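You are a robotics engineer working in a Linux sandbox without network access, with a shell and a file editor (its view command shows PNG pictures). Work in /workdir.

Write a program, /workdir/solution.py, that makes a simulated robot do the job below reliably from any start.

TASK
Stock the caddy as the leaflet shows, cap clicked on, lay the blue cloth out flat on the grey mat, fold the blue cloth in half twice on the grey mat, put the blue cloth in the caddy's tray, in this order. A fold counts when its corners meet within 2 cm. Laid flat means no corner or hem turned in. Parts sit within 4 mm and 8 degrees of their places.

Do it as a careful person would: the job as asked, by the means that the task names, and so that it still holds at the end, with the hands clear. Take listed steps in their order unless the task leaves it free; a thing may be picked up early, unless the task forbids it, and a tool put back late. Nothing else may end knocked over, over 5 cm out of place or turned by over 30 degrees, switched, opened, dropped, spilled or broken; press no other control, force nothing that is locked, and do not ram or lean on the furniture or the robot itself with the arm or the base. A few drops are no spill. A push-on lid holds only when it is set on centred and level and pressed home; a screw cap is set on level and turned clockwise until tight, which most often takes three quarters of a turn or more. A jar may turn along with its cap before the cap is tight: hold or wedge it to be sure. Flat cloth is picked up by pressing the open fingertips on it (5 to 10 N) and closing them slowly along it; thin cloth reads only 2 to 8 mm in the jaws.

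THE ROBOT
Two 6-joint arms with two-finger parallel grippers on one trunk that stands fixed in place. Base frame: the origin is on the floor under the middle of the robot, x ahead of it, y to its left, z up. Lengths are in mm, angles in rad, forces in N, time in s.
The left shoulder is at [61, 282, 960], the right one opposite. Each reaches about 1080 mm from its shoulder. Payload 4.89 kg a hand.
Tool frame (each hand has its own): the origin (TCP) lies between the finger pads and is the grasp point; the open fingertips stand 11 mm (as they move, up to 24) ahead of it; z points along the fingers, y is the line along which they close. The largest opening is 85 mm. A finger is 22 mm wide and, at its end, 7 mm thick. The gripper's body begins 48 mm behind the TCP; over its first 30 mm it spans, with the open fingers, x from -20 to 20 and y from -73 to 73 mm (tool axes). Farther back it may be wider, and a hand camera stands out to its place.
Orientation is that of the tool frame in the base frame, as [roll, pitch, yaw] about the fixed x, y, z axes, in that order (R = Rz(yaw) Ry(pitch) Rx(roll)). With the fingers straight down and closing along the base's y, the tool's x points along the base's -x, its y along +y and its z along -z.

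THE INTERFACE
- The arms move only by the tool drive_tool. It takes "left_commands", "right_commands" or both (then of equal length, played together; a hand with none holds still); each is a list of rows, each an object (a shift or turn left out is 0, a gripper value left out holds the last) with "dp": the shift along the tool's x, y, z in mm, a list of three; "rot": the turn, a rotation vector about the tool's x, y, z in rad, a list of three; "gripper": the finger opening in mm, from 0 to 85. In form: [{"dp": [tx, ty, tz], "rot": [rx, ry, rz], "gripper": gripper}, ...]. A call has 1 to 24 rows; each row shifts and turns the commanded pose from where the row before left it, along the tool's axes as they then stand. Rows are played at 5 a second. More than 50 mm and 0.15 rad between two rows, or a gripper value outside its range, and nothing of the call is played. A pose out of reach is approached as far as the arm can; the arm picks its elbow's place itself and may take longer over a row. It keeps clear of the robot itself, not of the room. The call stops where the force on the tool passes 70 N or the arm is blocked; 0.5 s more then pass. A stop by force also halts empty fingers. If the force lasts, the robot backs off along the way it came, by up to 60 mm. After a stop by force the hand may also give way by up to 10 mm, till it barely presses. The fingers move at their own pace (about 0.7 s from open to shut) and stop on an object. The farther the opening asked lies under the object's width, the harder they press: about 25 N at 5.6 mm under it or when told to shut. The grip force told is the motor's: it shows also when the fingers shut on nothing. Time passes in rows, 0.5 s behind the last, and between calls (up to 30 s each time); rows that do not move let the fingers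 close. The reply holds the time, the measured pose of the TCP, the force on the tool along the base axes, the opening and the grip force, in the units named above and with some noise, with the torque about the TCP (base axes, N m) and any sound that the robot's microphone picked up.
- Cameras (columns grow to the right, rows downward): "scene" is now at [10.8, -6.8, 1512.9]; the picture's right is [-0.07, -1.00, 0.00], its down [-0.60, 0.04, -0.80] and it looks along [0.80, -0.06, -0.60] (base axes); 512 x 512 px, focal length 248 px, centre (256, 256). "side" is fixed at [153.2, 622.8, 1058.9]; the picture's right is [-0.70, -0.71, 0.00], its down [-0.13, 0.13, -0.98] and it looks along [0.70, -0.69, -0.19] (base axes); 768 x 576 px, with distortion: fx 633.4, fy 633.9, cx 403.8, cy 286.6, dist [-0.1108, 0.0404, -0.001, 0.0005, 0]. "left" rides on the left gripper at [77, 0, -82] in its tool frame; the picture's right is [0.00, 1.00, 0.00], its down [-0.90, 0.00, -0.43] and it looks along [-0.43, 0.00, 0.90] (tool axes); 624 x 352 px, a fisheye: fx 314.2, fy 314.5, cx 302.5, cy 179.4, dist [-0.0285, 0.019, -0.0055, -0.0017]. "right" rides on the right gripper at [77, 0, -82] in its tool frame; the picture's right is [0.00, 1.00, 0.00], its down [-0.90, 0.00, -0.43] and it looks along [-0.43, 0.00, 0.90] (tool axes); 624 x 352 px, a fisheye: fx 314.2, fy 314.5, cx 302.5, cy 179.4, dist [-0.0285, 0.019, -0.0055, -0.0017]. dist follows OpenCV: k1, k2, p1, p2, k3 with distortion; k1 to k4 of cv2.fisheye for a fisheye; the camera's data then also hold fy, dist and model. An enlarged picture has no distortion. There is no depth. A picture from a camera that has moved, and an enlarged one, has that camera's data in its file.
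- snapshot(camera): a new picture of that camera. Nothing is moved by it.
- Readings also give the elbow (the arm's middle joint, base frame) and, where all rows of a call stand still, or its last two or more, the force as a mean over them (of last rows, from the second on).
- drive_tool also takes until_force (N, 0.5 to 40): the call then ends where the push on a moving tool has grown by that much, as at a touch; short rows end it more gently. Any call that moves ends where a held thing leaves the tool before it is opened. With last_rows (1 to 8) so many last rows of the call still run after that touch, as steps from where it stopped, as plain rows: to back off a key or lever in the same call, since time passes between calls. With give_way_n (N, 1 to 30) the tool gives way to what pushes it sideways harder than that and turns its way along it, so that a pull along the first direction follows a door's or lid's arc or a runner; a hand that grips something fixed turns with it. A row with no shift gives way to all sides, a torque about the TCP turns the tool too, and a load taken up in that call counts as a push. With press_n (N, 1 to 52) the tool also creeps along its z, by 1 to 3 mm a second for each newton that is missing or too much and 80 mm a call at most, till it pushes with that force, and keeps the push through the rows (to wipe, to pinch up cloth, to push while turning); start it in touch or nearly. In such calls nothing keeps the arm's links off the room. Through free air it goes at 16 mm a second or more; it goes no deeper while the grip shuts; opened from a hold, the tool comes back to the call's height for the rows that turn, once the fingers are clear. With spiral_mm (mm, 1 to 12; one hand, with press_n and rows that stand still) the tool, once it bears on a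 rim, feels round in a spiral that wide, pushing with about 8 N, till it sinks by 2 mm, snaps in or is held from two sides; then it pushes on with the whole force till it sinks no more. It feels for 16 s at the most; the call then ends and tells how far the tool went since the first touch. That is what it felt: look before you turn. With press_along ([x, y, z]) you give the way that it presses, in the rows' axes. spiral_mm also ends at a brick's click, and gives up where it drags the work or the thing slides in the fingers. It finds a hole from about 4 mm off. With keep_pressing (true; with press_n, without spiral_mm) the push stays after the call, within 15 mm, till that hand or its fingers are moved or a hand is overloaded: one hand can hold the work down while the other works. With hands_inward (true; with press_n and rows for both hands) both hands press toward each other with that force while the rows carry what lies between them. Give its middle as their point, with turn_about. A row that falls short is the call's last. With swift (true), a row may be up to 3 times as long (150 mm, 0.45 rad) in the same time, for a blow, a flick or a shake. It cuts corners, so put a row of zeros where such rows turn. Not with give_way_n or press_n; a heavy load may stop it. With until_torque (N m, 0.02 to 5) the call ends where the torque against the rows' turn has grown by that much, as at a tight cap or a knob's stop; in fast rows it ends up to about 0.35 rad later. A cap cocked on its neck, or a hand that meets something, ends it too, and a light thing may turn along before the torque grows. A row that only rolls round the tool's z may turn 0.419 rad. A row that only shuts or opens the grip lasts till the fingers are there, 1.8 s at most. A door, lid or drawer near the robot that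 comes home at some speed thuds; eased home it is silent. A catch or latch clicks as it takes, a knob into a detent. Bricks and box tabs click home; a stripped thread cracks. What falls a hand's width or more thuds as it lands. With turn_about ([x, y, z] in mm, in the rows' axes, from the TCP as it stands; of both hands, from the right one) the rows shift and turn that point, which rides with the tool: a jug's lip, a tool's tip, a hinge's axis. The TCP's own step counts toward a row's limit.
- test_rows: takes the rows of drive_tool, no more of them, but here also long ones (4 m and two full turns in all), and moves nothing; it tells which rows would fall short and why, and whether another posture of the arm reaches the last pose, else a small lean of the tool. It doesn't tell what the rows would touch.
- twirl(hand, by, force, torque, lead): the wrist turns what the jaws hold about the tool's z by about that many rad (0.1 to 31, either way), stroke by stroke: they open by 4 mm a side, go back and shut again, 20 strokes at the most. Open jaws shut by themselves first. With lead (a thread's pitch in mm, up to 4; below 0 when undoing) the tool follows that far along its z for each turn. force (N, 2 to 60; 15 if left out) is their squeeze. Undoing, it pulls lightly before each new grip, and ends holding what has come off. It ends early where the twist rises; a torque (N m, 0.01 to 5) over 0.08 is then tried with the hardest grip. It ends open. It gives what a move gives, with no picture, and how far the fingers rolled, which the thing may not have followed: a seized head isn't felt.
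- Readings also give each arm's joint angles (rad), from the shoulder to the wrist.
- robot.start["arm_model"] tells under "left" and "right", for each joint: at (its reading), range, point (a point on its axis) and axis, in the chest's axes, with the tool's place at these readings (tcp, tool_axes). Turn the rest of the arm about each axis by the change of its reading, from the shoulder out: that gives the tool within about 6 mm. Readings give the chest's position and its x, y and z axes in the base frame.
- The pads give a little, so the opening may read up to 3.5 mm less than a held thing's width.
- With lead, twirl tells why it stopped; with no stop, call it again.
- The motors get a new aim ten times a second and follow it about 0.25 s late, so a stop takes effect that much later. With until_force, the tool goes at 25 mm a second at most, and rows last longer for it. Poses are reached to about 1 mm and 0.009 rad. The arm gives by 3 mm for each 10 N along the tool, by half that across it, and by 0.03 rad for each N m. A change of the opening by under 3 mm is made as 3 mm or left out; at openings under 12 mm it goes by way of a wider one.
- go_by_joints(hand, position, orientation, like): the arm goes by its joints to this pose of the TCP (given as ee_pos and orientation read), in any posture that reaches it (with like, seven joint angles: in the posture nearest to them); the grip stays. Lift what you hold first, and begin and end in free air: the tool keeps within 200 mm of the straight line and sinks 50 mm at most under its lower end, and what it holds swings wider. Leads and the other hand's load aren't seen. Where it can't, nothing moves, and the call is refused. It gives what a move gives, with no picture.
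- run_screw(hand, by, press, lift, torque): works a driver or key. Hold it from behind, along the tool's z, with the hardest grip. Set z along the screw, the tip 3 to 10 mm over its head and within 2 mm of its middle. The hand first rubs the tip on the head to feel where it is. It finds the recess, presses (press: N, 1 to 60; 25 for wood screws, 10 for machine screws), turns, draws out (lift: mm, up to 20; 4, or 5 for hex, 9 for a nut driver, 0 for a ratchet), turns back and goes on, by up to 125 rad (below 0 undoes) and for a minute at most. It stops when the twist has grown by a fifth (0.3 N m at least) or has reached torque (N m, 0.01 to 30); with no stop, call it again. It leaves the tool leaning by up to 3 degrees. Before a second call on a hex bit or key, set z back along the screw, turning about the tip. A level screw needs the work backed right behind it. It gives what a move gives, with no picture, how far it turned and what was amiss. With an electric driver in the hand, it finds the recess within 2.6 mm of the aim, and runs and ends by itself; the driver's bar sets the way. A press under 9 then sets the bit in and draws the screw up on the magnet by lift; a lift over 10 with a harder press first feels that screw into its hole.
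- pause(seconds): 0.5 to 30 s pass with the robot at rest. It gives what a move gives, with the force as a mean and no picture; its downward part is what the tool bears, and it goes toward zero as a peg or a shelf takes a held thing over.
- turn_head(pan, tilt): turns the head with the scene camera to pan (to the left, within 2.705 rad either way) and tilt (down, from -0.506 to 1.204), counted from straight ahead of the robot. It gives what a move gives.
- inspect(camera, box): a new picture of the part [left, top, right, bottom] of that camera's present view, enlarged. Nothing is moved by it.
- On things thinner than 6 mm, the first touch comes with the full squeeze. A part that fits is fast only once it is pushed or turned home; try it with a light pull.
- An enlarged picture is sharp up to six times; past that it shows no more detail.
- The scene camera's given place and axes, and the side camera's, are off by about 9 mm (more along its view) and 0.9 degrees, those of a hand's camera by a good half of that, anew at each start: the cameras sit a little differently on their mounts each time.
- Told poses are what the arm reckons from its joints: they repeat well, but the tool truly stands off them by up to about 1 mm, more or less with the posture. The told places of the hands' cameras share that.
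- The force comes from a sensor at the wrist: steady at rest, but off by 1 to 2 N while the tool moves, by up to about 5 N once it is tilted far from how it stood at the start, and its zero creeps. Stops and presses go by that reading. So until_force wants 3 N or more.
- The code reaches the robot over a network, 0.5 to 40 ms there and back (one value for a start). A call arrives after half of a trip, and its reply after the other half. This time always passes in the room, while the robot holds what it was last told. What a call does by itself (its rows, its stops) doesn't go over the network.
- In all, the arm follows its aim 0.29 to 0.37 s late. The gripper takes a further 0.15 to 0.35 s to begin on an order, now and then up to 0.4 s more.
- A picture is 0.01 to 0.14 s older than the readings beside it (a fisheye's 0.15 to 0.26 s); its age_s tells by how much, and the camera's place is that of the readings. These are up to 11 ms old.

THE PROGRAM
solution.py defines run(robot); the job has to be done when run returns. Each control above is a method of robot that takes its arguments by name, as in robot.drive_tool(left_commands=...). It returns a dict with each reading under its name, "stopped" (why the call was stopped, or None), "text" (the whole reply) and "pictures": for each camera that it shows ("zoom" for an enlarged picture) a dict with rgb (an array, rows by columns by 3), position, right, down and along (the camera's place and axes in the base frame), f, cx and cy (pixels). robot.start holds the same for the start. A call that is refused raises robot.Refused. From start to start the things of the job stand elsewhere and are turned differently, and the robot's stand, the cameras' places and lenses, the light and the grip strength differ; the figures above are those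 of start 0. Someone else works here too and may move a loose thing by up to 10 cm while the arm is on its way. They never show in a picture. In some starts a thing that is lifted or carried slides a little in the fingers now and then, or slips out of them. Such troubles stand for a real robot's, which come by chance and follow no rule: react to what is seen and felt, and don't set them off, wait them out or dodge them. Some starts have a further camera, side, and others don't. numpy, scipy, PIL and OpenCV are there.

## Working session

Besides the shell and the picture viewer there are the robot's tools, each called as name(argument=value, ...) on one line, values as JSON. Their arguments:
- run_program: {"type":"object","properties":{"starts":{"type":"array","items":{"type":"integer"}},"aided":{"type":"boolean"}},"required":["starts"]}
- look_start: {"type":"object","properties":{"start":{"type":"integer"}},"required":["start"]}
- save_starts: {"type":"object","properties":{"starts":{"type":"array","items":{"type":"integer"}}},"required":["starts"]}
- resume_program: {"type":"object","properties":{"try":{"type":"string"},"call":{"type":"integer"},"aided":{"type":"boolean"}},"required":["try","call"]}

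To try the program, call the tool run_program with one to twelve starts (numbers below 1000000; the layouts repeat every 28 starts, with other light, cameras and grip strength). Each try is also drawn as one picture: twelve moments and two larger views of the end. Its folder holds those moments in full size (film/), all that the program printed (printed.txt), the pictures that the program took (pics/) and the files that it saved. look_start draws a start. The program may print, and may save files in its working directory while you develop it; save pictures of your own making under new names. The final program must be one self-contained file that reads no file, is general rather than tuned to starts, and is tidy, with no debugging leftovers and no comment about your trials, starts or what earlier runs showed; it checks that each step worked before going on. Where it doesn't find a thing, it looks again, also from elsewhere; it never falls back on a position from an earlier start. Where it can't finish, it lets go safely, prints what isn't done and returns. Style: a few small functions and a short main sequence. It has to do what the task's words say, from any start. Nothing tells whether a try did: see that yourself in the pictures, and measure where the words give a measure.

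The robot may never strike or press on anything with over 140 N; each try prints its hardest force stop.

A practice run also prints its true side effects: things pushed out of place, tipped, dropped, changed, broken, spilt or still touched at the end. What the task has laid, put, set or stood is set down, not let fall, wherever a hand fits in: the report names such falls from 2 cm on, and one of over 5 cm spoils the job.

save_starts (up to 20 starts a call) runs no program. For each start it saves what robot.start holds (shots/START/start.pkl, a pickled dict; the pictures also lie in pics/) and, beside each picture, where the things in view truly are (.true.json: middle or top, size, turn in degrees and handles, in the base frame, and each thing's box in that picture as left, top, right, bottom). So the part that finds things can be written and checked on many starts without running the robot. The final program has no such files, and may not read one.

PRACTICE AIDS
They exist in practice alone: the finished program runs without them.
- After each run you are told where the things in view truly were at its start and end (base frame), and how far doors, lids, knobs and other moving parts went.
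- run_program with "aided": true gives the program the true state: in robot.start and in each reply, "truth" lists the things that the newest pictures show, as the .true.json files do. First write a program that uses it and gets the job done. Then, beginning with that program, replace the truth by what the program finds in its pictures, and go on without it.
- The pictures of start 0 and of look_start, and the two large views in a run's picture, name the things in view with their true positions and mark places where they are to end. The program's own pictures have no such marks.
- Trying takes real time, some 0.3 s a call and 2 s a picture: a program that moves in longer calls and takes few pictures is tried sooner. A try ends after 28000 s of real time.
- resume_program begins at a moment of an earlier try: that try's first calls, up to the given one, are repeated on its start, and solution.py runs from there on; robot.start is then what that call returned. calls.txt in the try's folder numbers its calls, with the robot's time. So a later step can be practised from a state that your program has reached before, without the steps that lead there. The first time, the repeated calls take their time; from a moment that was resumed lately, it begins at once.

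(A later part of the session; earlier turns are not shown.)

```bash
cd /workdir; cat src/78_flat.py src/80_fold.py; cat /tmp/m4.py
```

```text
# ---------------------------------------------------------------- laying the cloth flat

def shift_of(view, corner):
    """How far a corner of the cloth lies from where it was seen, by a close view; None if it is no longer there."""
    outline = cloth_outline(view, corner.p, 60)
    if outline is None:
        return None
    near = outline[np.linalg.norm(outline - corner.p, axis=1) < 25]
    depth = (near - corner.p) @ corner.inward
    trace("corner", corner.p[:2], len(near) and near[np.argmin(depth)] - corner.p)
    if not len(near) or depth.min() < -20:
        return None
    return near[depth < depth.min() + 1].mean(0) - corner.p


def pinch_corners(rig, room, corners, pinches):
    """Pinches the cloth with both hands, if a close look shows that the corners next to them have not moved."""
    views = hover(rig, room, pinches)
    shifts = {hand: views and shift_of(views[hand], corner) for hand, corner in corners.items()}
    if any(shift is None for shift in shifts.values()):
        return False
    return pinch_up(rig, room, {hand: pinch._replace(p=pinch.p + np.clip(shifts.get(hand, 0), -4, 4)) for hand, pinch in pinches.items()})


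def hem_grips(outline, reach=130):
    """The outline's tips, the likeliest true corner first, each with two points just inside the edge that runs
    from it: one next to it and one further on."""
    hull, middle = cv2.convexHull(outline[:, :2].astype(np.float32)), outline.mean(0)
    grips = []
    for tip in corners_of(outline, 2.6):
        for way in (1, -1):
            ring = np.roll(outline, -tip.index, 0)[::way]
            far = np.argmax(np.linalg.norm(ring - tip.p, axis=1) > reach)
            if 8 < far < len(ring) - 9:
                points = [ring[k] + 12 * np.cross(UP, way * unit(ring[k + 8] - ring[k - 8])) for k in (11, far)]
                fault = 40 * tip.angle - np.linalg.norm(tip.p - middle) + np.mean([within(hull, p) for p in ring[:far + 8]])
                grips.append((fault, tip, *points, way))
    return [grip[1:] for grip in sorted(grips, key=lambda grip: grip[0])]


def stretch(rig, most):
    """Draws the hands apart till the cloth is taut between them."""
    way = unit(tip_of(rig, "left") - tip_of(rig, "right")) * (most - span_of(rig)) / 2
    rig.follow({hand: Pose(rig.pose(hand).p + SIDE[hand] * way, rig.pose(hand).R) for hand in HANDS}, step=1.8, until_force=3)
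    trace("stretch", span_of(rig), most)
    rig.drive({hand: [shift_row(rig, hand, -1.5 * SIDE[hand] * unit(way))] for hand in HANDS})


def draw_out(rig, pinches, swing, stops, sway):
    """Lifts the pinched cloth, turns it by an angle, stretches it and lays it down along stops, the hands
    keeping a part of their sway; tells whether they still hold it."""
    if not lift(rig, HANDS, 170):
        return False
    start, end = at_height(tip_of(rig, "left") + tip_of(rig, "right"), 2 * stops[0][2]) / 2, stops[0]
    way = [turned(rig, pinches, start + t * (end - start) + 25 * UP, t * swing, 1 + t * (sway - 1)) for t in (0.25, 0.5, 0.75, 1)]
    if not sweep(rig, *way):
        return False
    stretch(rig, CLOTH_SIDE - 28)
    return sweep(rig, *(turned(rig, way[-1], p) for p in stops))


def open_out(rig, room, outline):
    """Lifts the cloth by a corner and by one of its hems, so that the other hem hangs free, and lays it down with
    that hem to one side. Returns where the corner was laid, or None."""
    for tip, corner, edge, way in hem_grips(outline):
        left, right = sorted((corner, edge), key=lambda p: -p[1])
        hand, angle = "left" if corner is left else "right", angle_of(left - right) - np.pi / 2
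        yaws = {h: np.clip(OUTWARD[h] + angle, -2.6, 2.6) for h in HANDS}
        pinches = {h: Pinch(p, yaws[h], 0.4 * heading(yaws[h])) for h, p in zip(HANDS, (left, right))}
        if all(pinch_pose(room, *item) for item in pinches.items()) and \
                all(np.linalg.norm(tip.p - p) > 45 for p in room.tried):
            break
    else:
        room.tried = []
        return None
    room.tried.append(tip.p)
    if pinch_corners(rig, room, {hand: tip}, pinches):
        final, away = room.mat.angle - SIDE[hand] * 0.12, way * SIDE[hand] < 0
        travel = heading(final) * (1 if away else -1)
        room.cloth = placed(room.mat, (-45, 38, 0))
        stops = laying_way(room, room.cloth + 115 * travel, travel, CLOTH_SIDE - 20, None if away else 50)
        if draw_out(rig, pinches, final - angle, stops, 1):
            room.tried, laid = [], at_height(tip_of(rig, hand), room.level)
            release(rig, room, HANDS, 26 * travel)
            return laid + 26 * travel + turn(UP * (final - angle)) @ (tip.p - corner)
    return give_up(rig, room, HANDS)


def corner_pinches(hem):
    """Pinches next to a hem's corners, their ridges along it; where one hand stands behind the other, both lean ahead."""
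    along = unit(hem["left"].p - hem["right"].p)
    yaws = {hand: OUTWARD[hand] + wrap(angle_of(along) - np.pi / 2) for hand in HANDS}
    return {hand: Pinch(corner.p - 18 * SIDE[hand] * along + V["inset"] * np.cross(UP, along),
                        yaws[hand] if abs(yaws[hand]) < 2.3 else wrap(yaws[hand] + np.pi), V["lean"] * along[0] * along)
            for hand, corner in hem.items()}


def spread(rig, room, hem):
    """Lifts the cloth by the corners of a hem and draws it over the table's edge onto the mat, that hem leading."""
    pinches = corner_pinches(hem)
    if pinch_corners(rig, room, hem, pinches):
        travel, swing = heading(room.mat.angle), wrap(room.mat.angle + np.pi / 2 - angle_of(hem["left"].p - hem["right"].p))
        room.cloth = placed(room.mat, (-36, 26, 0))
        if draw_out(rig, pinches, swing, laying_way(room, room.cloth + travel * (CLOTH_SIDE / 2 - 48), travel, CLOTH_SIDE - 40), 0):
            return release(rig, room, HANDS, 38 * travel)
    give_up(rig, room, HANDS)


def lay_over(rig, room, quad):
    """Takes the open cloth by its near hem and draws it over the table's edge onto the mat, the other side up."""
    taken = take_at_edge(rig, room, quad, 1)
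    if taken is not None:
        tips, ahead, room.cloth = taken[1], heading(room.edge.angle), placed(room.mat, (-36, 26, 0))
        middle = (tips["left"] + tips["right"]) / 2
        way = laying_way(room, room.cloth + (CLOTH_SIDE / 2 - 22) * ahead, ahead, CLOTH_SIDE - 20, landing=[(0, 5)])
        lay_hem(rig, room, peeled(tips, ahead, CLOTH_SIDE) + [({hand: p + tip - middle for hand, tip in tips.items()}, ahead, 0.12) for p in way])


def open_hems(outline, quad, strays):
    """The hems of a cloth that lies open, the one with the neatest corners first; of equal ones, a side hem."""
    corners = []
    for p in quad:
        inward = unit(quad.mean(0) - p)
        depth = (outline - p) @ inward
        corners.append(Corner(outline[depth < depth.min() + 1].mean(0), inward, np.pi / 2, np.argmin(depth)))
    faults = np.maximum(strays, 5) + np.roll(np.maximum(strays, 5), -1) + 3 * unit(np.roll(quad, -1, 0) - quad)[:, 1]
    return [{"right": corners[k], "left": corners[(k + 1) % 4]} for k in np.argsort(faults)]


def within_reach(room, hem):
    return (unit(hem["left"].p - hem["right"].p)[1] > -0.35
            and all(pinch_pose(room, *item) for item in corner_pinches(hem).items()))


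def lay_flat(rig, room):
    """Works on the cloth till it lies open and square on the mat, with no corner turned in; returns its corners."""
    laid, turned_over = None, False
    for _ in range(V.get("rounds", 14)):
        outline = see_cloth(rig, room)
        quad, strays = quad_of(outline, room.edge.angle)
        area, sides = area_of(outline) / CLOTH_SIDE ** 2, sides_of(quad) / CLOTH_SIDE
        trace("state", area, sides_of(quad), strays)
        if on_mat(room, quad) and sides.min() > 0.965 and strays.max() < 7 and (turned_over or not V["always"]):
            return quad
        if area > 0.8 and sides[1] > 0.95 and strays[1:3].max() < 9:
            lay_over(rig, room, quad)
            turned_over = True
            continue
        hems = open_hems(outline, quad, strays) if area > 0.8 else free_hems(outline, laid)
        hem = next((hem for hem in hems if within_reach(room, hem)), None)
        laid = spread(rig, room, hem) if hem else open_out(rig, room, outline)
    raise Trouble("the cloth doesn't lie flat")
# ---------------------------------------------------------------- folding the cloth

def lies_folded(rig, room, layers):
    """The cloth's corners if it lies as a neat rectangle of the size that so many layers make; else None."""
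    outline = see_cloth(rig, room)
    quad, strays = quad_of(outline, room.edge.angle)
    trace("gaps", area_of(outline) * layers / CLOTH_SIDE ** 2, sides_of(quad), strays)
    neat = abs(sides_of(quad) - [2 * CLOTH_SIDE / layers, CLOTH_SIDE / 2] * 2).max() < 24 and strays.max() < 20
    return quad if neat else None


def fold(rig, room, quad, layers):
    """Turns the cloth's near half over like a page; returns its corners, or None if it has not come out neatly.
    On a strip the right hand goes as the left, which has the loose corners."""
    lean = 0.25 * (layers - 1)
    taken = take_at_edge(rig, room, quad, layers, lean)
    if taken is None:
        return None
    (quad, tips), ways = taken, {}
    ahead, left = axes_of(quad)
    for hand, corner in zip(HANDS, quad[::3]):
        way = corner - INSET * SIDE[hand] * left + 5 * layers * UP - tips[hand]
        lip = CLOTH_SIDE - way @ ahead
        trace("pinch lip", lip, corner[:2])
        ways[hand] = ways["left"] if ways and layers > 1 else way - (lip + 8) * ahead
    arc = [({hand: tips[hand] + (1 - np.cos(t)) / 2 * way + 0.36 * np.sin(t) * (way @ ahead) * UP for hand, way in ways.items()},
            ahead, TILT * max(0, 1 - t / 2)) for t in np.linspace(0, np.pi, 13)[1:]]
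    room.cloth = quad[::3].mean(0) - CLOTH_SIDE / 4 * ahead
    quad = lies_folded(rig, room, 2 * layers) if lay_hem(rig, room, arc, lean) else None
    return quad if quad is not None and on_mat(room, quad) else None


def put_in_tray(rig, room, quad):
    """Lifts the packet by its crease and draws it in over the tray's wall; tells whether it lies there neatly."""
    taken = take_at_edge(rig, room, quad, 4)
    if taken is None:
        return False
    way = [({"right": placed(room.caddy, (-5, y, z))}, heading(room.caddy.angle - np.pi / 2), 0)
           for y, z in ((190, 160), (135, 143), (90, 132), (45, 98), (-15, 45), (-48, FLOOR + 7))]
    room.cloth = room.caddy.centre
    quad = lies_folded(rig, room, 4) if lay_hem(rig, room, peeled(taken[1], axes_of(taken[0])[0], 165) + way) else None
    return quad is not None and abs((quad - room.caddy.centre) @ turn(UP * room.caddy.angle)).max() < TRAY_SIDE / 2
V = {"rounds": 8, "inset": 24, "lean": 0.5, "always": 1}
def cloth_job(rig, room):
    quad = fold(rig, room, lay_flat(rig, room), 1)
    if quad is None: return
    quad = fold(rig, room, quad, 2)
    if quad is None: return
    print("done", put_in_tray(rig, room, quad), rig.reading["time_s"])
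def run(robot):
    rig = Rig(Spy(robot))
    try:
        room = get_bearings(rig)
        trace("table", rig.mounts["scene"].round(5).tolist(), rig.mounts["left"].round(5).tolist(), rig.mounts["right"].round(5).tolist())
        trace("gains", {k: np.round(v, 3).tolist() for k, v in rig.gains.items()})
        survey_caddy(rig, room)
        room.cloth = room.mat.centre + [-50, 300, 0]
        cloth_job(rig, room)
    except Trouble as e:
        print("trouble", e)
```

```bash
cd /workdir; cat src/00_head.py src/10_geometry.py src/20_rig.py src/30_calib.py
```

```text
import copy
from collections import namedtuple

import cv2
import numpy as np
from scipy import ndimage
from scipy.optimize import least_squares
from scipy.spatial.transform import Rotation

MAT_SIDE = 400.0
# ---------------------------------------------------------------- geometry

UP = np.array([0.0, 0.0, 1.0])
Pose = namedtuple("Pose", "p R")
Place = namedtuple("Place", "centre angle")     # a point on the table and a heading


def unit(v):
    v = np.asarray(v, float)
    return v / np.linalg.norm(v, axis=-1, keepdims=True)


def heading(angle):
    return np.array([np.cos(angle), np.sin(angle), 0.0])


def angle_of(v):
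    return float(np.arctan2(v[1], v[0]))


def wrap(angle, period=2 * np.pi):
    return (angle + period / 2) % period - period / 2


def turn(vector):
    return Rotation.from_rotvec(vector).as_matrix()


def at_height(p, z):
    return np.array([p[0], p[1], z], float)


def placed(place, local):
    """Points given in a place's own frame, in the base frame."""
    return place.centre + np.asarray(local, float) @ turn(UP * place.angle).T


def facing_down(yaw, lean=0.0):
    """Tool axes with the fingers down. At yaw 0 they close along y and the camera looks ahead;
    lean swings the fingers about their closing line, away from the camera."""
    return turn(UP * yaw) @ turn([0, np.pi - lean, 0])


def tipped(R, angle, toward):
    """Tool axes R with the fingers swung toward a level direction."""
    return turn(angle * np.cross(toward, UP)) @ R


def grid(centre, half, step):
    """Level points round a centre; rows run along x, columns along y."""
    dx, dy = np.meshgrid(*(np.arange(-h, h + step / 2, step) for h in np.broadcast_to(half, 2)), indexing="ij")
    return centre + np.stack([dx, dy, 0 * dx], -1)


# ---------------------------------------------------------------- pictures

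class View:
    """A picture and its camera, corrected by `mount` (shift and turn in the camera's own axes) and colour gains."""

    def __init__(self, data, mount, gains=1.0):
        self.data = data
        self.rgb = (np.asarray(data["rgb"]) * gains).astype(np.float32)
        self.told = Rotation.from_matrix(np.column_stack([data[k] for k in ("right", "down", "along")])).as_matrix()
        self.seat(mount)

    def seat(self, mount):
        self.position = np.asarray(self.data["position"], float) + self.told @ mount[:3]
        self.axes = self.told @ turn(mount[3:])

    def project(self, points):
        d = self.data
        x, y, z = np.moveaxis((np.asarray(points) - self.position) @ self.axes, -1, 0)
        if d.get("model") == "fisheye":
            r = np.hypot(x, y) + 1e-9
            a = np.minimum(np.arctan2(r, z), 1.6)
            scale = a * np.polyval([*d["dist"][::-1], 1.0], a * a) / r
        else:
            scale = 1 / np.maximum(z, 1e-3)
        return np.stack([d["cx"] + d["f"] * scale * x, d["cy"] + d.get("fy", d["f"]) * scale * y], -1) - 0.5

    def sample(self, points, image=None):
        """The picture's values at points in space; NaN outside it."""
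        image = self.rgb if image is None else image
        uv = np.clip(self.project(points), -9, 9999).astype(np.float32)
        count = uv.size // 2
        flat = np.resize(uv.reshape(-1, 2), (-(-count // 1024), 1024, 2))
        values = cv2.remap(image, flat, None, cv2.INTER_LINEAR, borderValue=(np.nan,) * 4)
        return values.reshape(-1, *image.shape[2:])[:count].reshape(uv.shape[:-1] + image.shape[2:])

    def onto(self, points, z):
        """Where the sight lines through points meet the level z."""
        rays = np.asarray(points) - self.position
        return self.position + rays * ((z - self.position[2]) / rays[..., 2])[..., None]

    def pixel_size(self, points):
        return np.linalg.norm(np.asarray(points) - self.position, axis=-1) / self.data["f"]


def largest(mask):
    count, labels, stats, _ = cv2.connectedComponentsWithStats(mask.astype(np.uint8), connectivity=4)
    return labels == 1 + np.argmax(stats[1:, cv2.CC_STAT_AREA]) if count > 1 else np.zeros_like(mask, bool)


def opened(mask, size):
    disc = cv2.getStructuringElement(cv2.MORPH_ELLIPSE, (size, size))
    return cv2.morphologyEx(mask.astype(np.uint8), cv2.MORPH_OPEN, disc) > 0
# ---------------------------------------------------------------- the robot

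HANDS = ("left", "right")
SIDE = {"left": 1.0, "right": -1.0}


class Trouble(Exception):
    """A step has failed for good."""


def tip_ahead(opening):
    """How far the fingertips stand ahead of the TCP."""
    return 11 + 13 * (1 - (opening / 85.0) ** 2.6)


def yaw_of(R):
    return wrap(angle_of(R[:, 1]) - np.pi / 2)


def raised(pose, dz):
    return Pose(pose.p + UP * dz, pose.R)


def between(a, b, t):
    """A pose on the way from a to b; the wrist never turns through its half-turn stop."""
    yaw_a, yaw_b = yaw_of(a.R), yaw_of(b.R)
    A, B = turn(-UP * yaw_a) @ a.R, turn(-UP * yaw_b) @ b.R
    swing = Rotation.from_matrix(A.T @ B).as_rotvec()
    return Pose(a.p + t * (b.p - a.p), turn(UP * (yaw_a + t * (yaw_b - yaw_a))) @ A @ turn(t * swing))


def row_between(a, b):
    return {"dp": (a.R.T @ (b.p - a.p)).tolist(), "rot": Rotation.from_matrix(a.R.T @ b.R).as_rotvec().tolist()}


def slack(hand, pose):
    """How much reach the arm has to spare at a pose, in mm."""
    fingers = pose.R[:, 2]
    wrist = pose.p - 242 * fingers - [60, 420 * SIDE[hand], 960]
    swing = angle_of(wrist) + SIDE[hand] * np.arcsin(min(1, 127 / np.hypot(*wrist[:2])))
    normal = heading(swing + np.pi / 2)
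    joint = wrist - 100 * unit(np.cross(fingers, normal))
    return 803 - np.linalg.norm(joint - normal * (joint @ normal))


def rest_pose(hand):
    return Pose(np.array([600.0, 480 * SIDE[hand], 1100]), facing_down(0))


class Rig:
    """The robot, its latest readings and the seats of its cameras."""

    def __init__(self, robot):
        self.robot = robot
        self.reading = robot.start
        self.sounds = ""
        self.lenses = dict(robot.start["pictures"])
        self.seen_from = {hand: self.pose(hand) for hand in HANDS}
        self.mounts = {camera: np.zeros(6) for camera in ("scene", *HANDS)}
        self.gains = dict.fromkeys(self.mounts, 1.0)

    def pose(self, hand):
        return Pose(np.array(self.reading[hand + "_ee_pos"], float),
                    Rotation.from_euler("xyz", self.reading[hand + "_orientation"]).as_matrix())

    def width(self, hand):
        return self.reading[hand + "_gripper_width"]

    def squeeze(self, hand):
        return self.reading[hand + "_grasp_force"]

    def heard_click(self):
        return any(word in self.sounds for word in ("snap", "click"))

    def drive(self, rows, **options):
        """Plays rows, given for each hand; tells whether they ran to their end."""
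        count = len(next(iter(rows.values())))
        for k in range(0, count, 24):
            commands = {hand + "_commands": rows[hand][k:k + 24] for hand in rows}
            self.reading = self.robot.drive_tool(**commands, **options)
            self.sounds += str(self.reading.get("heard", ""))
            if self.reading["stopped"] or k + 24 < count and any("out of reach" in key for key in self.reading):
                return False
        return True

    def follow(self, *goals, step=40.0, grip=None, exact=False, **options):
        """Moves through goals, each a pose for one or both hands; tells whether the last was reached."""
        now = {hand: self.pose(hand) for hand in goals[0]}
        rows = {hand: [] for hand in now}
        for goal in goals:
            count = 1
            for hand, pose in goal.items():
                angle = 20 * np.linalg.norm(row_between(now[hand], between(now[hand], pose, 0.05))["rot"])
                count = max(count, np.linalg.norm(pose.p - now[hand].p) / step, angle / 0.13)
            for hand, pose in goal.items():
                way = [between(now[hand], pose, t) for t in np.linspace(0, 1, int(np.ceil(count)) + 1)]
                rows[hand] += [row_between(a, b) for a, b in zip(way, way[1:])]
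            now = goal
        for hand in rows:
            rows[hand] += [{}] * (3 if exact else 0)
            if grip is not None:
                rows[hand][0]["gripper"] = float(grip)
        if not self.drive(rows, **options):
            return False
        left = {hand: [row_between(self.pose(hand), pose), {}, {}] for hand, pose in now.items()}
        error = max(max(np.linalg.norm(row["dp"]), 100 * np.linalg.norm(row["rot"])) for row, _, _ in left.values())
        return error < 8 and (not exact or error < 0.5 or self.drive(left))

    def move(self, hand, *poses, **options):
        return self.follow(*({hand: pose} for pose in poses), **options)

    def grip(self, hands, opening):
        return self.drive({hand: [{"gripper": float(opening)}, {}] for hand in hands})

    def over(self, hand, pose, level):
        """The way to a pose: up to a level, across, and down."""
        now = self.pose(hand)
        return [Pose(at_height(now.p, max(level, now.p[2])), now.R)][:int(now.p[2] < level - 5)] + \
               [Pose(at_height(pose.p, max(level, pose.p[2])), pose.R), pose][:1 + int(pose.p[2] < level - 5)]

    def turn_head(self, pan, tilt):
        self.reading = self.robot.turn_head(pan=float(pan), tilt=float(tilt))
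        self.look("scene")

    def lens(self, camera):
        """The camera as it stands now, with its last picture."""
        data = dict(self.lenses[camera])
        if camera in HANDS:
            then, now = self.seen_from[camera], self.pose(camera)
            R = now.R @ then.R.T
            data.update({key: R @ data[key] for key in ("right", "down", "along")})
            data["position"] = now.p + R @ (np.asarray(data["position"]) - then.p)
        return View(data, self.mounts[camera], self.gains[camera])

    def look(self, camera, at=None):
        """A new picture; enlarged on the points `at`, if they are given."""
        if at is None:
            data = self.lenses[camera] = self.robot.snapshot(camera=camera)["pictures"][camera]
            if camera in HANDS:
                self.seen_from[camera] = self.pose(camera)
        else:
            lens = self.lens(camera)
            uv = lens.project(np.reshape(at, (-1, 3)))
            size = np.array(lens.rgb.shape[1::-1])
            low = np.clip(uv.min(0), 0, size - 60)
            box = np.r_[low, np.clip(uv.max(0), low + 60, size)]
            data = self.robot.inspect(camera=camera, box=[int(v) for v in box])["pictures"]["zoom"]
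        return View(data, self.mounts[camera], self.gains[camera])
# ---------------------------------------------------------------- the mat, and the cameras' true seats

def warmth(rgb):
    """Above 0.2 on the wooden table, near or under 0 on grey, white and blue things."""
    return (rgb[..., 0] - rgb[..., 2]) / (rgb.sum(-1) + 12)


def find_table(view, level):
    """The outline of the wooden top in the head's picture."""
    points = grid(np.array([900.0, 0.0, level]), (600, 900), 4)
    wood = largest(ndimage.binary_closing(opened(warmth(view.sample(points)) > 0.17, 3), iterations=6))
    return cv2.convexHull(points[wood][:, :2].astype(np.float32)) if wood.sum() > 1000 else None


def within(outline, p):
    """How far a point lies inside an outline."""
    return cv2.pointPolygonTest(outline, (float(p[0]), float(p[1])), True)


def guess_mat(view):
    """The mat in the head's picture: the big dark grey square within the wooden top."""
    level = 750.0
    table = find_table(view, level)
    if table is None:
        return None
    points = grid(np.array([900.0, 0.0, level]), (600, 900), 4)
    rgb = np.nan_to_num(view.sample(points))
    corners = ((table - points[0, 0, :2]) / 4)[..., ::-1].astype(np.int32)
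    on_table = cv2.fillConvexPoly(np.zeros(points.shape[:2], np.uint8), corners, 1) > 0
    dark = rgb[..., 0] < np.median(rgb[on_table & (warmth(rgb) > 0.17), 0])
    grey = largest(opened(on_table & dark & (abs(warmth(rgb)) < 0.14), 11))
    if grey.sum() < 2000:
        return None
    corners = cv2.boxPoints(cv2.minAreaRect(points[grey][:, :2].astype(np.float32)))
    scale = MAT_SIDE / (np.sqrt(grey.sum()) * 4)
    if not 0.75 < scale < 1.35:
        return None
    centre = view.position + (at_height(corners.mean(0), level) - view.position) * scale
    return Place(centre, wrap(angle_of(corners[1] - corners[0]), np.pi / 2))


def white_balance(view, mat):
    """Colour gains that give the mat its true, slightly cool grey."""
    grey = np.nanmedian(view.sample(grid(mat.centre, 130, 10)), (0, 1))
    return grey[1] * np.array([0.97, 1.0, 1.08]) / grey


def mat_edges(view, mat, reach):
    """Points of the mat's edges in one view, as sight lines in the camera's axes, with their sides."""
    sides = np.repeat(np.arange(4), 38)
    out = np.array([heading(mat.angle + k * np.pi / 2) for k in sides])
    along = np.tile(np.linspace(-0.46, 0.46, 38) * MAT_SIDE, 4)
    points = mat.centre + out * MAT_SIDE / 2 + np.cross(UP, out) * along[:, None]
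    steps = np.arange(-reach - 6, reach + 6.1, 0.5)
    rgb = view.sample(points[:, None] + out[:, None] * steps[:, None])
    rays, found = [], []
    for k in np.flatnonzero(np.isfinite(rgb).all((1, 2))):
        red = rgb[k, :, 0] - rgb[k, :, 2]
        i = 12 + np.argmax(ndimage.gaussian_filter1d(red, 3, order=1)[12:-12])
        inner, outer = rgb[k, i - 12:i - 7].mean(0), rgb[k, i + 8:i + 13].mean(0)
        if abs(warmth(inner)) < 0.14 and warmth(outer) - warmth(inner) > 0.15 and inner.sum() > 0.3 * outer.sum():
            low, high = inner[0] - inner[2], outer[0] - outer[2]
            edge = steps[i] - 0.5 * np.sum((red[i - 8:i + 9] - low) / (high - low) - 0.5)
            rays.append(unit(points[k] + out[k] * edge - view.position) @ view.axes)
            found.append(sides[k])
    return np.reshape(rays, (-1, 3)), np.array(found, int)


def calibrate(views, mat, mat_doubt, mount_doubt):
    """Fits one camera's seat and the mat's place to its edges in several views.
    Returns the mount, the mat and the number of edge points that fit."""
    prior = np.r_[np.zeros(6), mat.centre, mat.angle, 0.0]
    doubt = np.r_[np.repeat(mount_doubt, 3), mat_doubt, 0.3]

    def misfit(x, edges):
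        errors = [3 * (x - prior) / doubt]
        for view, (rays, sides) in zip(views, edges):
            view.seat(x[:6])
            points = view.onto(view.position + rays @ view.axes.T, x[8])
            out = np.array([heading(x[9] + k * np.pi / 2) for k in range(4)])[sides]
            gap = np.sum((points - x[6:9]) * out, -1) - MAT_SIDE / 2
            errors.append((gap / view.pixel_size(points) - x[10]) / 0.5)
        return errors

    def robust(x, edges):
        first, *rest = misfit(x, edges)
        rest = np.concatenate(rest)
        return np.r_[first, np.sign(rest) * np.sqrt(softness ** 2 * np.log1p((rest / softness) ** 2))]

    x = prior.copy()
    for reach, softness in ((40, 12.0), (12, 4.0), (4, 1.5)):
        for view in views:
            view.seat(x[:6])
        edges = [mat_edges(view, Place(x[6:9], x[9]), reach) for view in views]
        x = least_squares(robust, x, x_scale=doubt, args=(edges,)).x
    return x[:6], Place(x[6:9], x[9]), int(np.sum(abs(np.concatenate(misfit(x, edges)[1:])) < 3))


def find_edge(views, mat):
    """The table's edge before the mat, from views that look down past it; its heading points into the table."""
    along, back = np.arange(-180, 181, 10.0), MAT_SIDE / 2 + np.arange(4, 80, 0.5)
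    points = placed(mat, np.stack(np.broadcast_arrays(-back, along[:, None], 0.0), -1))
    found = []
    for view in views:
        for line, rgb in zip(points, view.sample(points)):
            warm = ndimage.gaussian_filter1d(warmth(rgb), 2)
            beyond = warm < 0.6 * warm[:8].mean()
            if beyond.any() and warm[:8].min() > 0.17 and view.position[0] > line[np.argmax(beyond), 0]:
                found.append(line[np.argmax(beyond), :2])
    if len(found) < 20:
        return None
    line = cv2.fitLine(np.float32(found), cv2.DIST_L1, 0, 0.01, 0.01)[:, 0]
    return Place(at_height(line[2:], mat.centre[2]), wrap(angle_of(line) + np.pi / 2, np.pi))
```

```bash
cd /workdir; cat src/40_parts.py src/45_caddy.py src/50_room.py
```

```text
# ---------------------------------------------------------------- finding the parts

Lie = namedtuple("Lie", "foot axis")            # the middle of a part's foot, and its axis from there


class Part:
    """A round part. `shape` lists its pieces as (paint, heights, radii, ends), where ends names the
    rims that show: f at the foot, t on top, o all round a bright top."""

    def __init__(self, name, shape, hold_at, socket, lean=0.0):
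        self.name, self.shape, self.hold_at, self.socket, self.lean = name, shape, hold_at, socket, lean
        self.heights = np.concatenate([piece[1] for piece in shape]).astype(float)
        self.radii = np.concatenate([piece[2] for piece in shape]).astype(float)
        self.height = self.heights[-1]
        self.body = next(paint for paint, z, _, _ in shape if z[0] <= hold_at <= z[-1])
        self.width = 2 * self.radius(hold_at)
        rows = []
        for paint, z, r, ends in shape:
            for h in np.arange(z[0] + 3, z[-1] - 2, 4.0):
                slope = np.interp(h - 0.5, z, r) - np.interp(h + 0.5, z, r)
                rows.append((paint, h, np.interp(h, z, r), slope, np.nan))
            rims = {"f": [(0, -1)], "t": [(-1, 1)], "o": [(-1, 1), (-1, -1)]}
            for i, slope in (rim for end in ends for rim in rims[end]):
                rows += [(paint, z[i], r[i], slope, spread) for spread in (0.3, 0.6, 0.85, 0.98)]
        self.paints = np.array([row[0] for row in rows])
        self.rows = np.array([row[1:] for row in rows])

    def radius(self, height):
        return np.interp(height, self.heights, self.radii)

    def outline(self, axis, sight, rows):
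        """Points of the outline's two sides seen along sight lines, from the foot, and their outward directions."""
        z, r, slope, spread = self.rows[rows].T[..., None]
        sight = sight[:, None]
        across = unit(np.cross(axis, sight) + 1e-9)
        away = np.cross(across, axis)
        lean = -slope * (sight @ axis / np.maximum(np.sum(sight * away, -1), 1e-6))[..., None]
        c = np.where(np.isnan(spread), np.clip(lean, -1, 1), spread * np.sign(lean))
        out = np.array([c * away + side * np.sqrt(1 - c * c) * across for side in (1, -1)])
        normal = out + slope * axis
        normal -= sight * np.sum(normal * sight, -1, keepdims=True)
        return z * axis + r * out, unit(normal + 1e-9)

    def balls(self, lie, paint=None):
        """The part, or its pieces of one paint, as balls: rows of x, y, z and radius."""
        return [(*(lie.foot + h * lie.axis), np.interp(h, z, r)) for own, z, r, _ in self.shape
                if paint in (own, None) for h in np.linspace(z[0] + 3, z[-1] - 3, 2 + (z[-1] - z[0]) // 10)]

    def lying(self, angle):
        """How it lies on its side, counted from the table under the place where it is held."""
        slant = (self.radii.max() - self.radii[0]) / self.heights[np.argmax(self.radii)].clip(40)
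        axis = unit(heading(angle) + UP * slant)
        return Lie(UP * self.radii[0] - at_height(axis * self.hold_at, 0), axis)


CLEANER = Part("screen cleaner", [("teal", [0, 62, 72], [14.8, 14.8, 11], "f"), ("white", [72, 82], [9.2, 9.2], ""),
                                  ("white", [82, 91], [6, 6], "o")], hold_at=47, socket=0)
CAP = Part("sprayer cap", [("white", [0, 26], [12.5, 12.5], "fo")], hold_at=18, socket=0)
BLOWER = Part("dust blower", [("black", [0, 22], [11.7, 11.7], "f"),
                              ("red", [22, 32, 48, 64, 74, 78], [10, 20, 23.7, 20, 10.5, 8], ""),
                              ("black", [78, 112], [4.5, 1.5], "t")], hold_at=48, socket=1, lean=0.55)
BRUSH = Part("lens brush", [("black", [0, 58], [7, 7], "f"), ("any", [58, 70, 86, 94], [7, 6, 8.7, 6], "")],
             hold_at=48, socket=2)
SWABS = Part("swab tube", [("yellow", [0, 70], [10, 10], "f"), ("white", [70, 82], [10.5, 10.5], "o")],
             hold_at=64, socket=3)
LEAFLET_ORDER = (CLEANER, CAP, BLOWER, BRUSH, SWABS)
SEARCH_ORDER = (BLOWER, CLEANER, SWABS, BRUSH, CAP)


def ramp(x, none, full):
    return np.clip((x - none) / (full - none), 0, 1)


def tones(rgb):
    """Red against green, blue against green, and brightness, all as logarithms."""
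    r, g, b = np.moveaxis(np.log(rgb + 4), -1, 0)
    return r - g, b - g, np.log(rgb.sum(-1) + 12)


def painted(paint, rgb):
    red, blue, _ = tones(rgb)
    if paint == "teal":
        return ramp(red, -0.2, -0.5) * ramp(blue, 0.35, 0.15)
    if paint == "blue":
        return ramp(blue - red, 0.35, 0.6) * ramp(blue, 0.12, 0.24)
    if paint == "red":
        return ramp(red, 0.7, 1.05)
    if paint == "yellow":
        return ramp(-blue - 1.5 * red, 0.2, 0.6) * ramp(red, -0.3, -0.15)
    if paint == "white":
        return ramp(abs(red), 0.3, 0.15) * ramp(abs(blue), 0.35, 0.2)
    return ramp(abs(red - 0.15), 0.55, 0.35) * ramp(blue, 0.45, 0.25)


def contrast(paint, inner, outer):
    """How much an edge looks like that of a thing of this paint, from 0 to 1."""
    if paint not in ("white", "black", "any"):
        return np.maximum(painted(paint, inner) - painted(paint, outer), 0)
    redder, bluer, brighter = np.subtract(tones(inner), tones(outer))
    if paint == "any":
        return ramp(abs(redder - bluer) + abs(brighter), 0.1, 0.6)
    return painted(paint, inner) * (ramp(brighter, 0.05, 0.6) if paint == "white" else ramp(brighter, -0.15, -0.65))


def match(part, view, feet, axis, margin):
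    """How well the part's outline fits the picture, for each place of its foot, from 0 to 1."""
    def fit(feet, rows):
        middle = feet + axis * part.height / 2
        points, normals = part.outline(axis, unit(middle - view.position), rows)
        normals = normals * np.maximum(margin, view.pixel_size(middle))[:, None, None]
        inner, outer = (view.sample(feet[:, None] + points + sign * normals) for sign in (-1, 1))
        total = 0
        for paint in np.unique(part.paints[rows]):
            mine = part.paints[rows] == paint
            sides = np.nan_to_num(contrast(paint, inner[:, :, mine], outer[:, :, mine]))
            total = total + (sides.mean(0) + sides.min(0)).sum(-1) / 2
        return total / len(part.paints[rows])

    if len(feet) <= 300:
        return fit(feet, slice(None))
    body = np.flatnonzero(np.isnan(part.rows[:, 3]) & (part.paints == part.body))
    likely = np.argsort(fit(feet, body[[0, len(body) // 2, -2]]))[-300:]
    scores = np.zeros(len(feet))
    scores[likely] = fit(feet[likely], slice(None))
    return scores


def climb(score, start, stages):
    """Finds the best level point near `start`, on ever finer grids: stages of (reach, step, margin)."""
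    for reach, step, margin in stages:
        points = grid(start, reach, step).reshape(-1, 3)
        scores = score(points, margin)
        start = points[np.argmax(scores)]
    return start, scores.max()


def only_table(view, table, level, balls):
    """The view with some balls, and all beside the table, blanked out."""
    rim = [at_height(p, level) for a, b in zip(table[:, 0], np.roll(table[:, 0], -1, 0)) for p in np.linspace(a, b, 20)]
    shape = view.project(np.array(rim)).clip(-9999, 9999).astype(np.int32)
    inside = cv2.fillPoly(np.zeros(view.rgb.shape[:2], np.uint8), [shape], 1)
    view = copy.copy(view)
    view.rgb = np.where(inside[..., None], view.rgb, np.float32(np.nan))
    for *middle, radius in balls:
        size = (radius + 3) / view.pixel_size(middle)
        cv2.circle(view.rgb, view.project(middle).clip(-999, 9999).astype(int), int(size), (np.nan,) * 3, -1)
    return view


FINE = ((3, 1, 1.5), (1, 0.25, 1.0))


def find_standing(part, view, near, reach):
    foot, score = climb(lambda feet, margin: match(part, view, feet, UP, margin), near, ((reach, 3, 2.5), *FINE))
    return Lie(foot, UP), score


def find_lying(part, view, near, reach):
    def search(near, angles, stages):
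        found = []
        for angle in angles:
            lie = part.lying(angle)
            found.append((*climb(lambda at, margin: match(part, view, at + lie.foot, lie.axis, margin), near, stages), angle))
        return max(found, key=lambda item: item[1])

    near, _, angle = search(near, np.arange(0, 2 * np.pi, np.pi / 12), ((reach, 6, 4.0),))
    near, score, angle = search(near, angle + np.arange(-0.2, 0.21, 0.04), ((6, 2, 2.5), *FINE))
    lie = part.lying(angle)
    return Lie(near + lie.foot, lie.axis), score
# ---------------------------------------------------------------- finding the caddy

# The caddy's own frame: the origin is on the table under the middle of the tray, the sockets lie along +x.
TRAY_SIDE, FLOOR, WALL, RIM = 210.0, 4.0, 22.0, 26.0
CAP_SEAT = 72.0                                 # the cap's mouth over the cleaner's foot
SOCKETS = np.array([[133, 82, RIM], [133, 20, RIM], [133, -36, RIM], [133, -85, RIM]])
SOCKET_RADII = ((16, 20.5), (13, 17.3), (8, 12.2), (11, 15.2))
OUTLINE = np.array([edge for t in np.linspace(-90, 90, 9) for edge in (     # points of its top, and the way out
    [(-108, t, WALL), (-1, 0, 0)], [(158, t, FLOOR), (1, 0, 0)], [(t, -108, WALL), (0, -1, 0)], [(t, 108, WALL), (0, 1, 0)])])


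def rims_match(view, centres, angle, margin, sockets=range(4)):
    """How well the sockets' bright rims fit the picture, for each place of the caddy, from 0 to 1."""
    ring = np.array([heading(a) for a in np.linspace(0, 2 * np.pi, 20, endpoint=False)])
    total = 0
    for socket in sockets:
        middle = centres[:, None] + turn(UP * angle) @ SOCKETS[socket]
        for radius, out in zip(SOCKET_RADII[socket], (-1, 1)):
            rim, beside = (view.sample(middle + ring * (radius + out * d)) for d in (-min(margin, 2), margin))
            total = total + np.nansum(contrast("white", rim, beside), -1)
    return total / (2 * len(ring) * len(sockets))


def outline_match(view, centres, angle, margin):
    """How well the caddy's outline fits the picture, for each place of the caddy, from 0 to 1."""
    tops, out = np.moveaxis(OUTLINE @ turn(UP * angle).T, 1, 0)
    points = centres[:, None] + tops
    points[np.sum((view.position - points) * out, -1) > 0, 2] = centres[0, 2]
    margin = max(margin, 2 * view.pixel_size(centres[0]))
    inner, outer = (view.sample(points + out * d) for d in (-margin, margin))
    edges = np.maximum(painted("white", inner) - painted("white", outer), contrast("white", inner, outer))
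    return np.nansum(edges, -1) / np.maximum(np.isfinite(edges).sum(-1), 30)


def fit_caddy(view, caddy, reach):
    """The caddy's place by its outline, and how well that fits."""
    near, angle = caddy
    stages = [(np.arange(-3, 4) * 0.015, (9, 1.5, 3.0)), (np.arange(-2, 3) * 0.004, (1.5, 0.5, 1.5))]
    for turns, stage in [(np.arange(-8, 9) * 0.06, (reach, 8, 8.0))] * (reach > 9) + stages:
        found = [(*climb(lambda at, margin: outline_match(view, at, a, margin), near, [stage]), a) for a in angle + turns]
        near, score, angle = max(found, key=lambda item: item[1] - 0.1 * abs(item[2] - angle))
    return Place(near, angle), score


def find_caddy(view, near, reach):
    """The caddy in a wide view: a white square of the tray's size with the sockets along one side."""
    points = grid(near + UP * 12, reach, 3)
    rgb = np.nan_to_num(view.sample(points))
    pale = painted("white", rgb) > 0.5
    bright = pale & (rgb[..., 2] > 0.7 * np.percentile(rgb[pale, 2], 90)) if pale.any() else pale
    count, labels = cv2.connectedComponents(opened(bright, 21).astype(np.uint8))
    found = []
    for k in range(1, count):
        box = cv2.minAreaRect(points[labels == k][:, :2].astype(np.float32))
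        if all(0.7 < side / TRAY_SIDE < 1.3 for side in box[1]):
            corners = cv2.boxPoints(box)
            found += [fit_caddy(view, Place(at_height(box[0], near[2]), angle_of(corners[i] - corners[i - 1])), 32)
                      for i in range(4)]
    return max(found, key=lambda item: item[1] + rims_match(view, item[0].centre[None], item[0].angle, 3)[0],
               default=(None, 0.0))
# ---------------------------------------------------------------- what is on the table

HOVER = 150.0                                   # TCP over the table, with the fingers clear of all parts


class Room:
    def __init__(self, mat, table, edge):
        self.mat, self.table, self.edge = mat, table, edge
        self.level = mat.centre[2]
        self.caddy = None
        self.cloth = mat.centre                 # where the cloth was last seen or put
        self.tried = []                         # tips of the cloth that were of no use
        self.lies = {}                          # where each loose part was last seen or put
        self.seated = []
        self.walls, self.heap = [], []          # balls for the leaflet, and for the cloth

    def home(self, part):
        """Where a part belongs."""
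        return Lie(placed(self.caddy, at_height(SOCKETS[part.socket], FLOOR + CAP_SEAT * (part is CAP))), UP)

    def balls(self, but=None, paint=None):
        """The parts and the sockets as balls; with a paint, only the pieces that have it."""
        lies = {**self.lies, **{part: self.home(part) for part in self.seated}}
        balls = [ball for part, lie in lies.items() if part is not but for ball in part.balls(lie, paint)]
        if paint in ("white", None):
            balls += [(*placed(self.caddy, at - UP * r), r) for at, (_, r) in zip(SOCKETS, SOCKET_RADII)]
        if paint is None:
            balls += [(*placed(self.caddy, top - UP * 4), 4) for top, _ in OUTLINE]
        return balls

    def level_at(self, p):
        """The height of what lies under a point: the table, or the caddy's floor."""
        x, y, _ = (p - self.caddy.centre) @ turn(UP * self.caddy.angle)
        return self.level + FLOOR * bool(-108 < x < 158 and abs(y) < 108)


def rest(rig, *hands):
    """Takes hands up and out of the head's view; one that the other was in the way of goes again."""
    for hand in hands * 2:
        if np.linalg.norm(rig.pose(hand).p - rest_pose(hand).p) > 20:
            rig.move(hand, *rig.over(hand, rest_pose(hand), 940), step=48)


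def camera_over(hand, target, height, yaws):
    """A pose in reach from which the hand's camera sees a point in the middle of its picture."""
    poses = []
    for lean in (0.0, 0.2, 0.4, 0.6):
        for yaw in yaws:
            R = facing_down(yaw, lean)
            sight = R @ unit([-0.3, 0, 1])
            poses.append(Pose(target + sight * height / sight[2] - R @ [77, 0, -82], R))
    return next((pose for pose in poses if slack(hand, pose) > 0 and pose.p[0] > 450), None)


def sightings(rig, room, first=None):
    """Yields views of the table, each with the middle and reach of the patch that it shows:
    from the head, and then from the hands."""
    patches = [room.mat.centre + [40, dy, 0] for dy in (400, 0, -400, 800, -800)]
    patches = [patch for patch in patches if within(room.table, patch) > 80]
    if first is not None:
        patches.sort(key=lambda patch: np.linalg.norm(patch - first))
    rest(rig, *HANDS)
    for patch in patches:
        yield rig.look("scene", at=grid(patch + UP * 20, 270, 270)), patch, 270
    for patch in patches:
        hand = "left" if patch[1] > 0 else "right"
        for yaw in (0.0, -SIDE[hand]):
            pose = camera_over(hand, patch, 400, [yaw])
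            if pose and rig.move(hand, *rig.over(hand, pose, room.level + 250), grip=85, exact=True):
                yield rig.look(hand), patch, 270
        rest(rig, hand)


def note_clutter(room, view, patch, reach):
    """Notes the cloth, and the foot of the standing leaflet, as things to keep clear of."""
    points = grid(patch + [60, 0, 0], (reach + 60, reach), 6)
    rgb = view.sample(points)
    on_mat = abs((points - room.mat.centre) @ turn(UP * room.mat.angle))[..., :2].max(-1) < MAT_SIDE / 2 + 8
    pale = ndimage.binary_closing((painted("white", rgb) > 0.3) & ~on_mat, iterations=2)
    pale = ndimage.binary_opening(pale, np.ones((25, 6)))
    foot = pale & ~np.roll(pale, 1, 0) & (np.linalg.norm(points - room.caddy.centre, axis=-1) > 210)
    heap = view.onto(points[opened(painted("blue", rgb) > 0.5, 3)][::3], room.level + 22)
    room.heap = [b for b in room.heap if abs(b[1] - patch[1]) > reach] + [np.r_[p, 10] for p in heap]
    room.walls = [b for b in room.walls if abs(b[1] - patch[1]) > reach] + \
                 [np.r_[p + UP * z, 4] for p in points[foot][::2] for z in range(10, 270, 30)]


def spot(room, part, view, near, reach, lying=False, needed=0.4):
    """Looks for a loose part in one view and notes it; tells how well it fits there, or 0."""
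    view = only_table(view, room.table, room.level, room.balls(but=part, paint=part.body))
    near = at_height(near, room.level_at(near))
    lie, score = find_standing(part, view, near, reach)
    if lying and score < 0.55:
        fallen, fit = find_lying(part, view, near, reach)
        lie, score = (fallen, fit) if fit > score + 0.15 else (lie, score)
    trace("spot", part.name, lie, score)
    if score > needed:
        room.lies[part] = lie
    return score * (score > needed)


def survey(rig, room):
    """Looks over the table till all loose parts are found; the clearest sight of each counts."""
    fits = {part: 0.4 for part in SEARCH_ORDER if part not in room.seated}
    room.lies.clear()
    for view, patch, reach in sightings(rig, room):
        from_head = view.position[0] < 300
        if from_head:
            note_clutter(room, view, patch, reach)
        for part, fit in fits.items():
            if fit < 0.55:
                fits[part] = spot(room, part, view, patch, reach, lying=True, needed=fit) or fit
        if min(fits.values()) > (0.55 if from_head else 0.4):
            return


def survey_caddy(rig, room):
    first = room.caddy.centre if room.caddy else room.mat.centre - [0, 400, 0]
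    for view, patch, reach in sightings(rig, room, first):
        caddy, score = find_caddy(view, patch, reach)
        trace("caddy", caddy, score)
        if score > 0.6:
            room.caddy = caddy
            return
    raise Trouble("the caddy is not found")


def touch_table(rig, hand, spot):
    """The table's height, felt with the shut fingertips."""
    start = Pose(spot + UP * (tip_ahead(0) + 45), facing_down(0))
    rig.move(hand, *rig.over(hand, start, spot[2] + 220), grip=0)
    for depth, step in ((100, 5), (8, 1)):
        rig.move(hand, raised(rig.pose(hand), -depth), step=step, until_force=4)
        if not rig.reading["stopped"]:
            raise Trouble("the table is not felt")
        level = rig.pose(hand).p[2] - tip_ahead(0) + 0.3 * max(0, rig.reading[hand + "_wrist_force"][2])
        rig.move(hand, raised(rig.pose(hand), 4))
    return level


def get_bearings(rig):
    """Finds the mat and the table's height, and by them how the three cameras truly sit."""
    rest(rig, *HANDS)
    for pan, tilt in ((-0.05, 0.72), (0.3, 0.6), (-0.4, 0.6), (0, 0.95)):
        rig.turn_head(pan, tilt)
        mat = guess_mat(rig.lens("scene"))
        if mat is not None:
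            break
    else:
        raise Trouble("the mat is not found")
    overview = rig.look("scene", at=grid(mat.centre, 270, 270))
    _, mat, _ = calibrate([overview], mat, [100, 100, 50, 0.3], (3, 0.005))
    mat = Place(at_height(mat.centre, touch_table(rig, "right", placed(mat, (-80, -60, 0)))), mat.angle)
    found, seen = [], []
    for hand in ("right", "left"):
        views, s = [], SIDE[hand]
        for dx, dy, height, yaw in ((-90, 0, 290, 0), (-150, -120, 165, 1.57), (-150, 160, 165, -1.57),
                                    (30, 150, 165, -2.6), (40, 140, 165, 0)):
            pose = Pose(placed(mat, (dx, s * dy, height)), facing_down(s * yaw))
            if slack(hand, pose) > 0 and rig.move(hand, *rig.over(hand, pose, mat.centre[2] + HOVER), grip=85, exact=True):
                views.append(rig.look(hand))
        rest(rig, hand)
        rig.mounts[hand], place, support = calibrate(views, mat, [50, 50, 0.3, 0.1], (5, 0.009))
        trace("calib", hand, rig.mounts[hand], place, support)
        if support < 100:
            raise Trouble("the mat's edges are not seen")
        found.append(place)
        seen += views
        rig.gains[hand] = white_balance(views[0], place)
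    mat = Place(at_height(np.mean([place.centre for place in found], 0), mat.centre[2]),
                np.mean([place.angle for place in found]))
    rig.mounts["scene"], _, _ = calibrate([overview], mat, [0.3, 0.3, 0.3, 0.001], (9, 0.016))
    rig.gains["scene"] = white_balance(overview, mat)
    table, edge = find_table(rig.lens("scene"), mat.centre[2]), find_edge(seen, mat)
    trace("edge", edge)
    if table is None or edge is None:
        raise Trouble("the table's edge is not seen")
    return Room(mat, table, edge)
```

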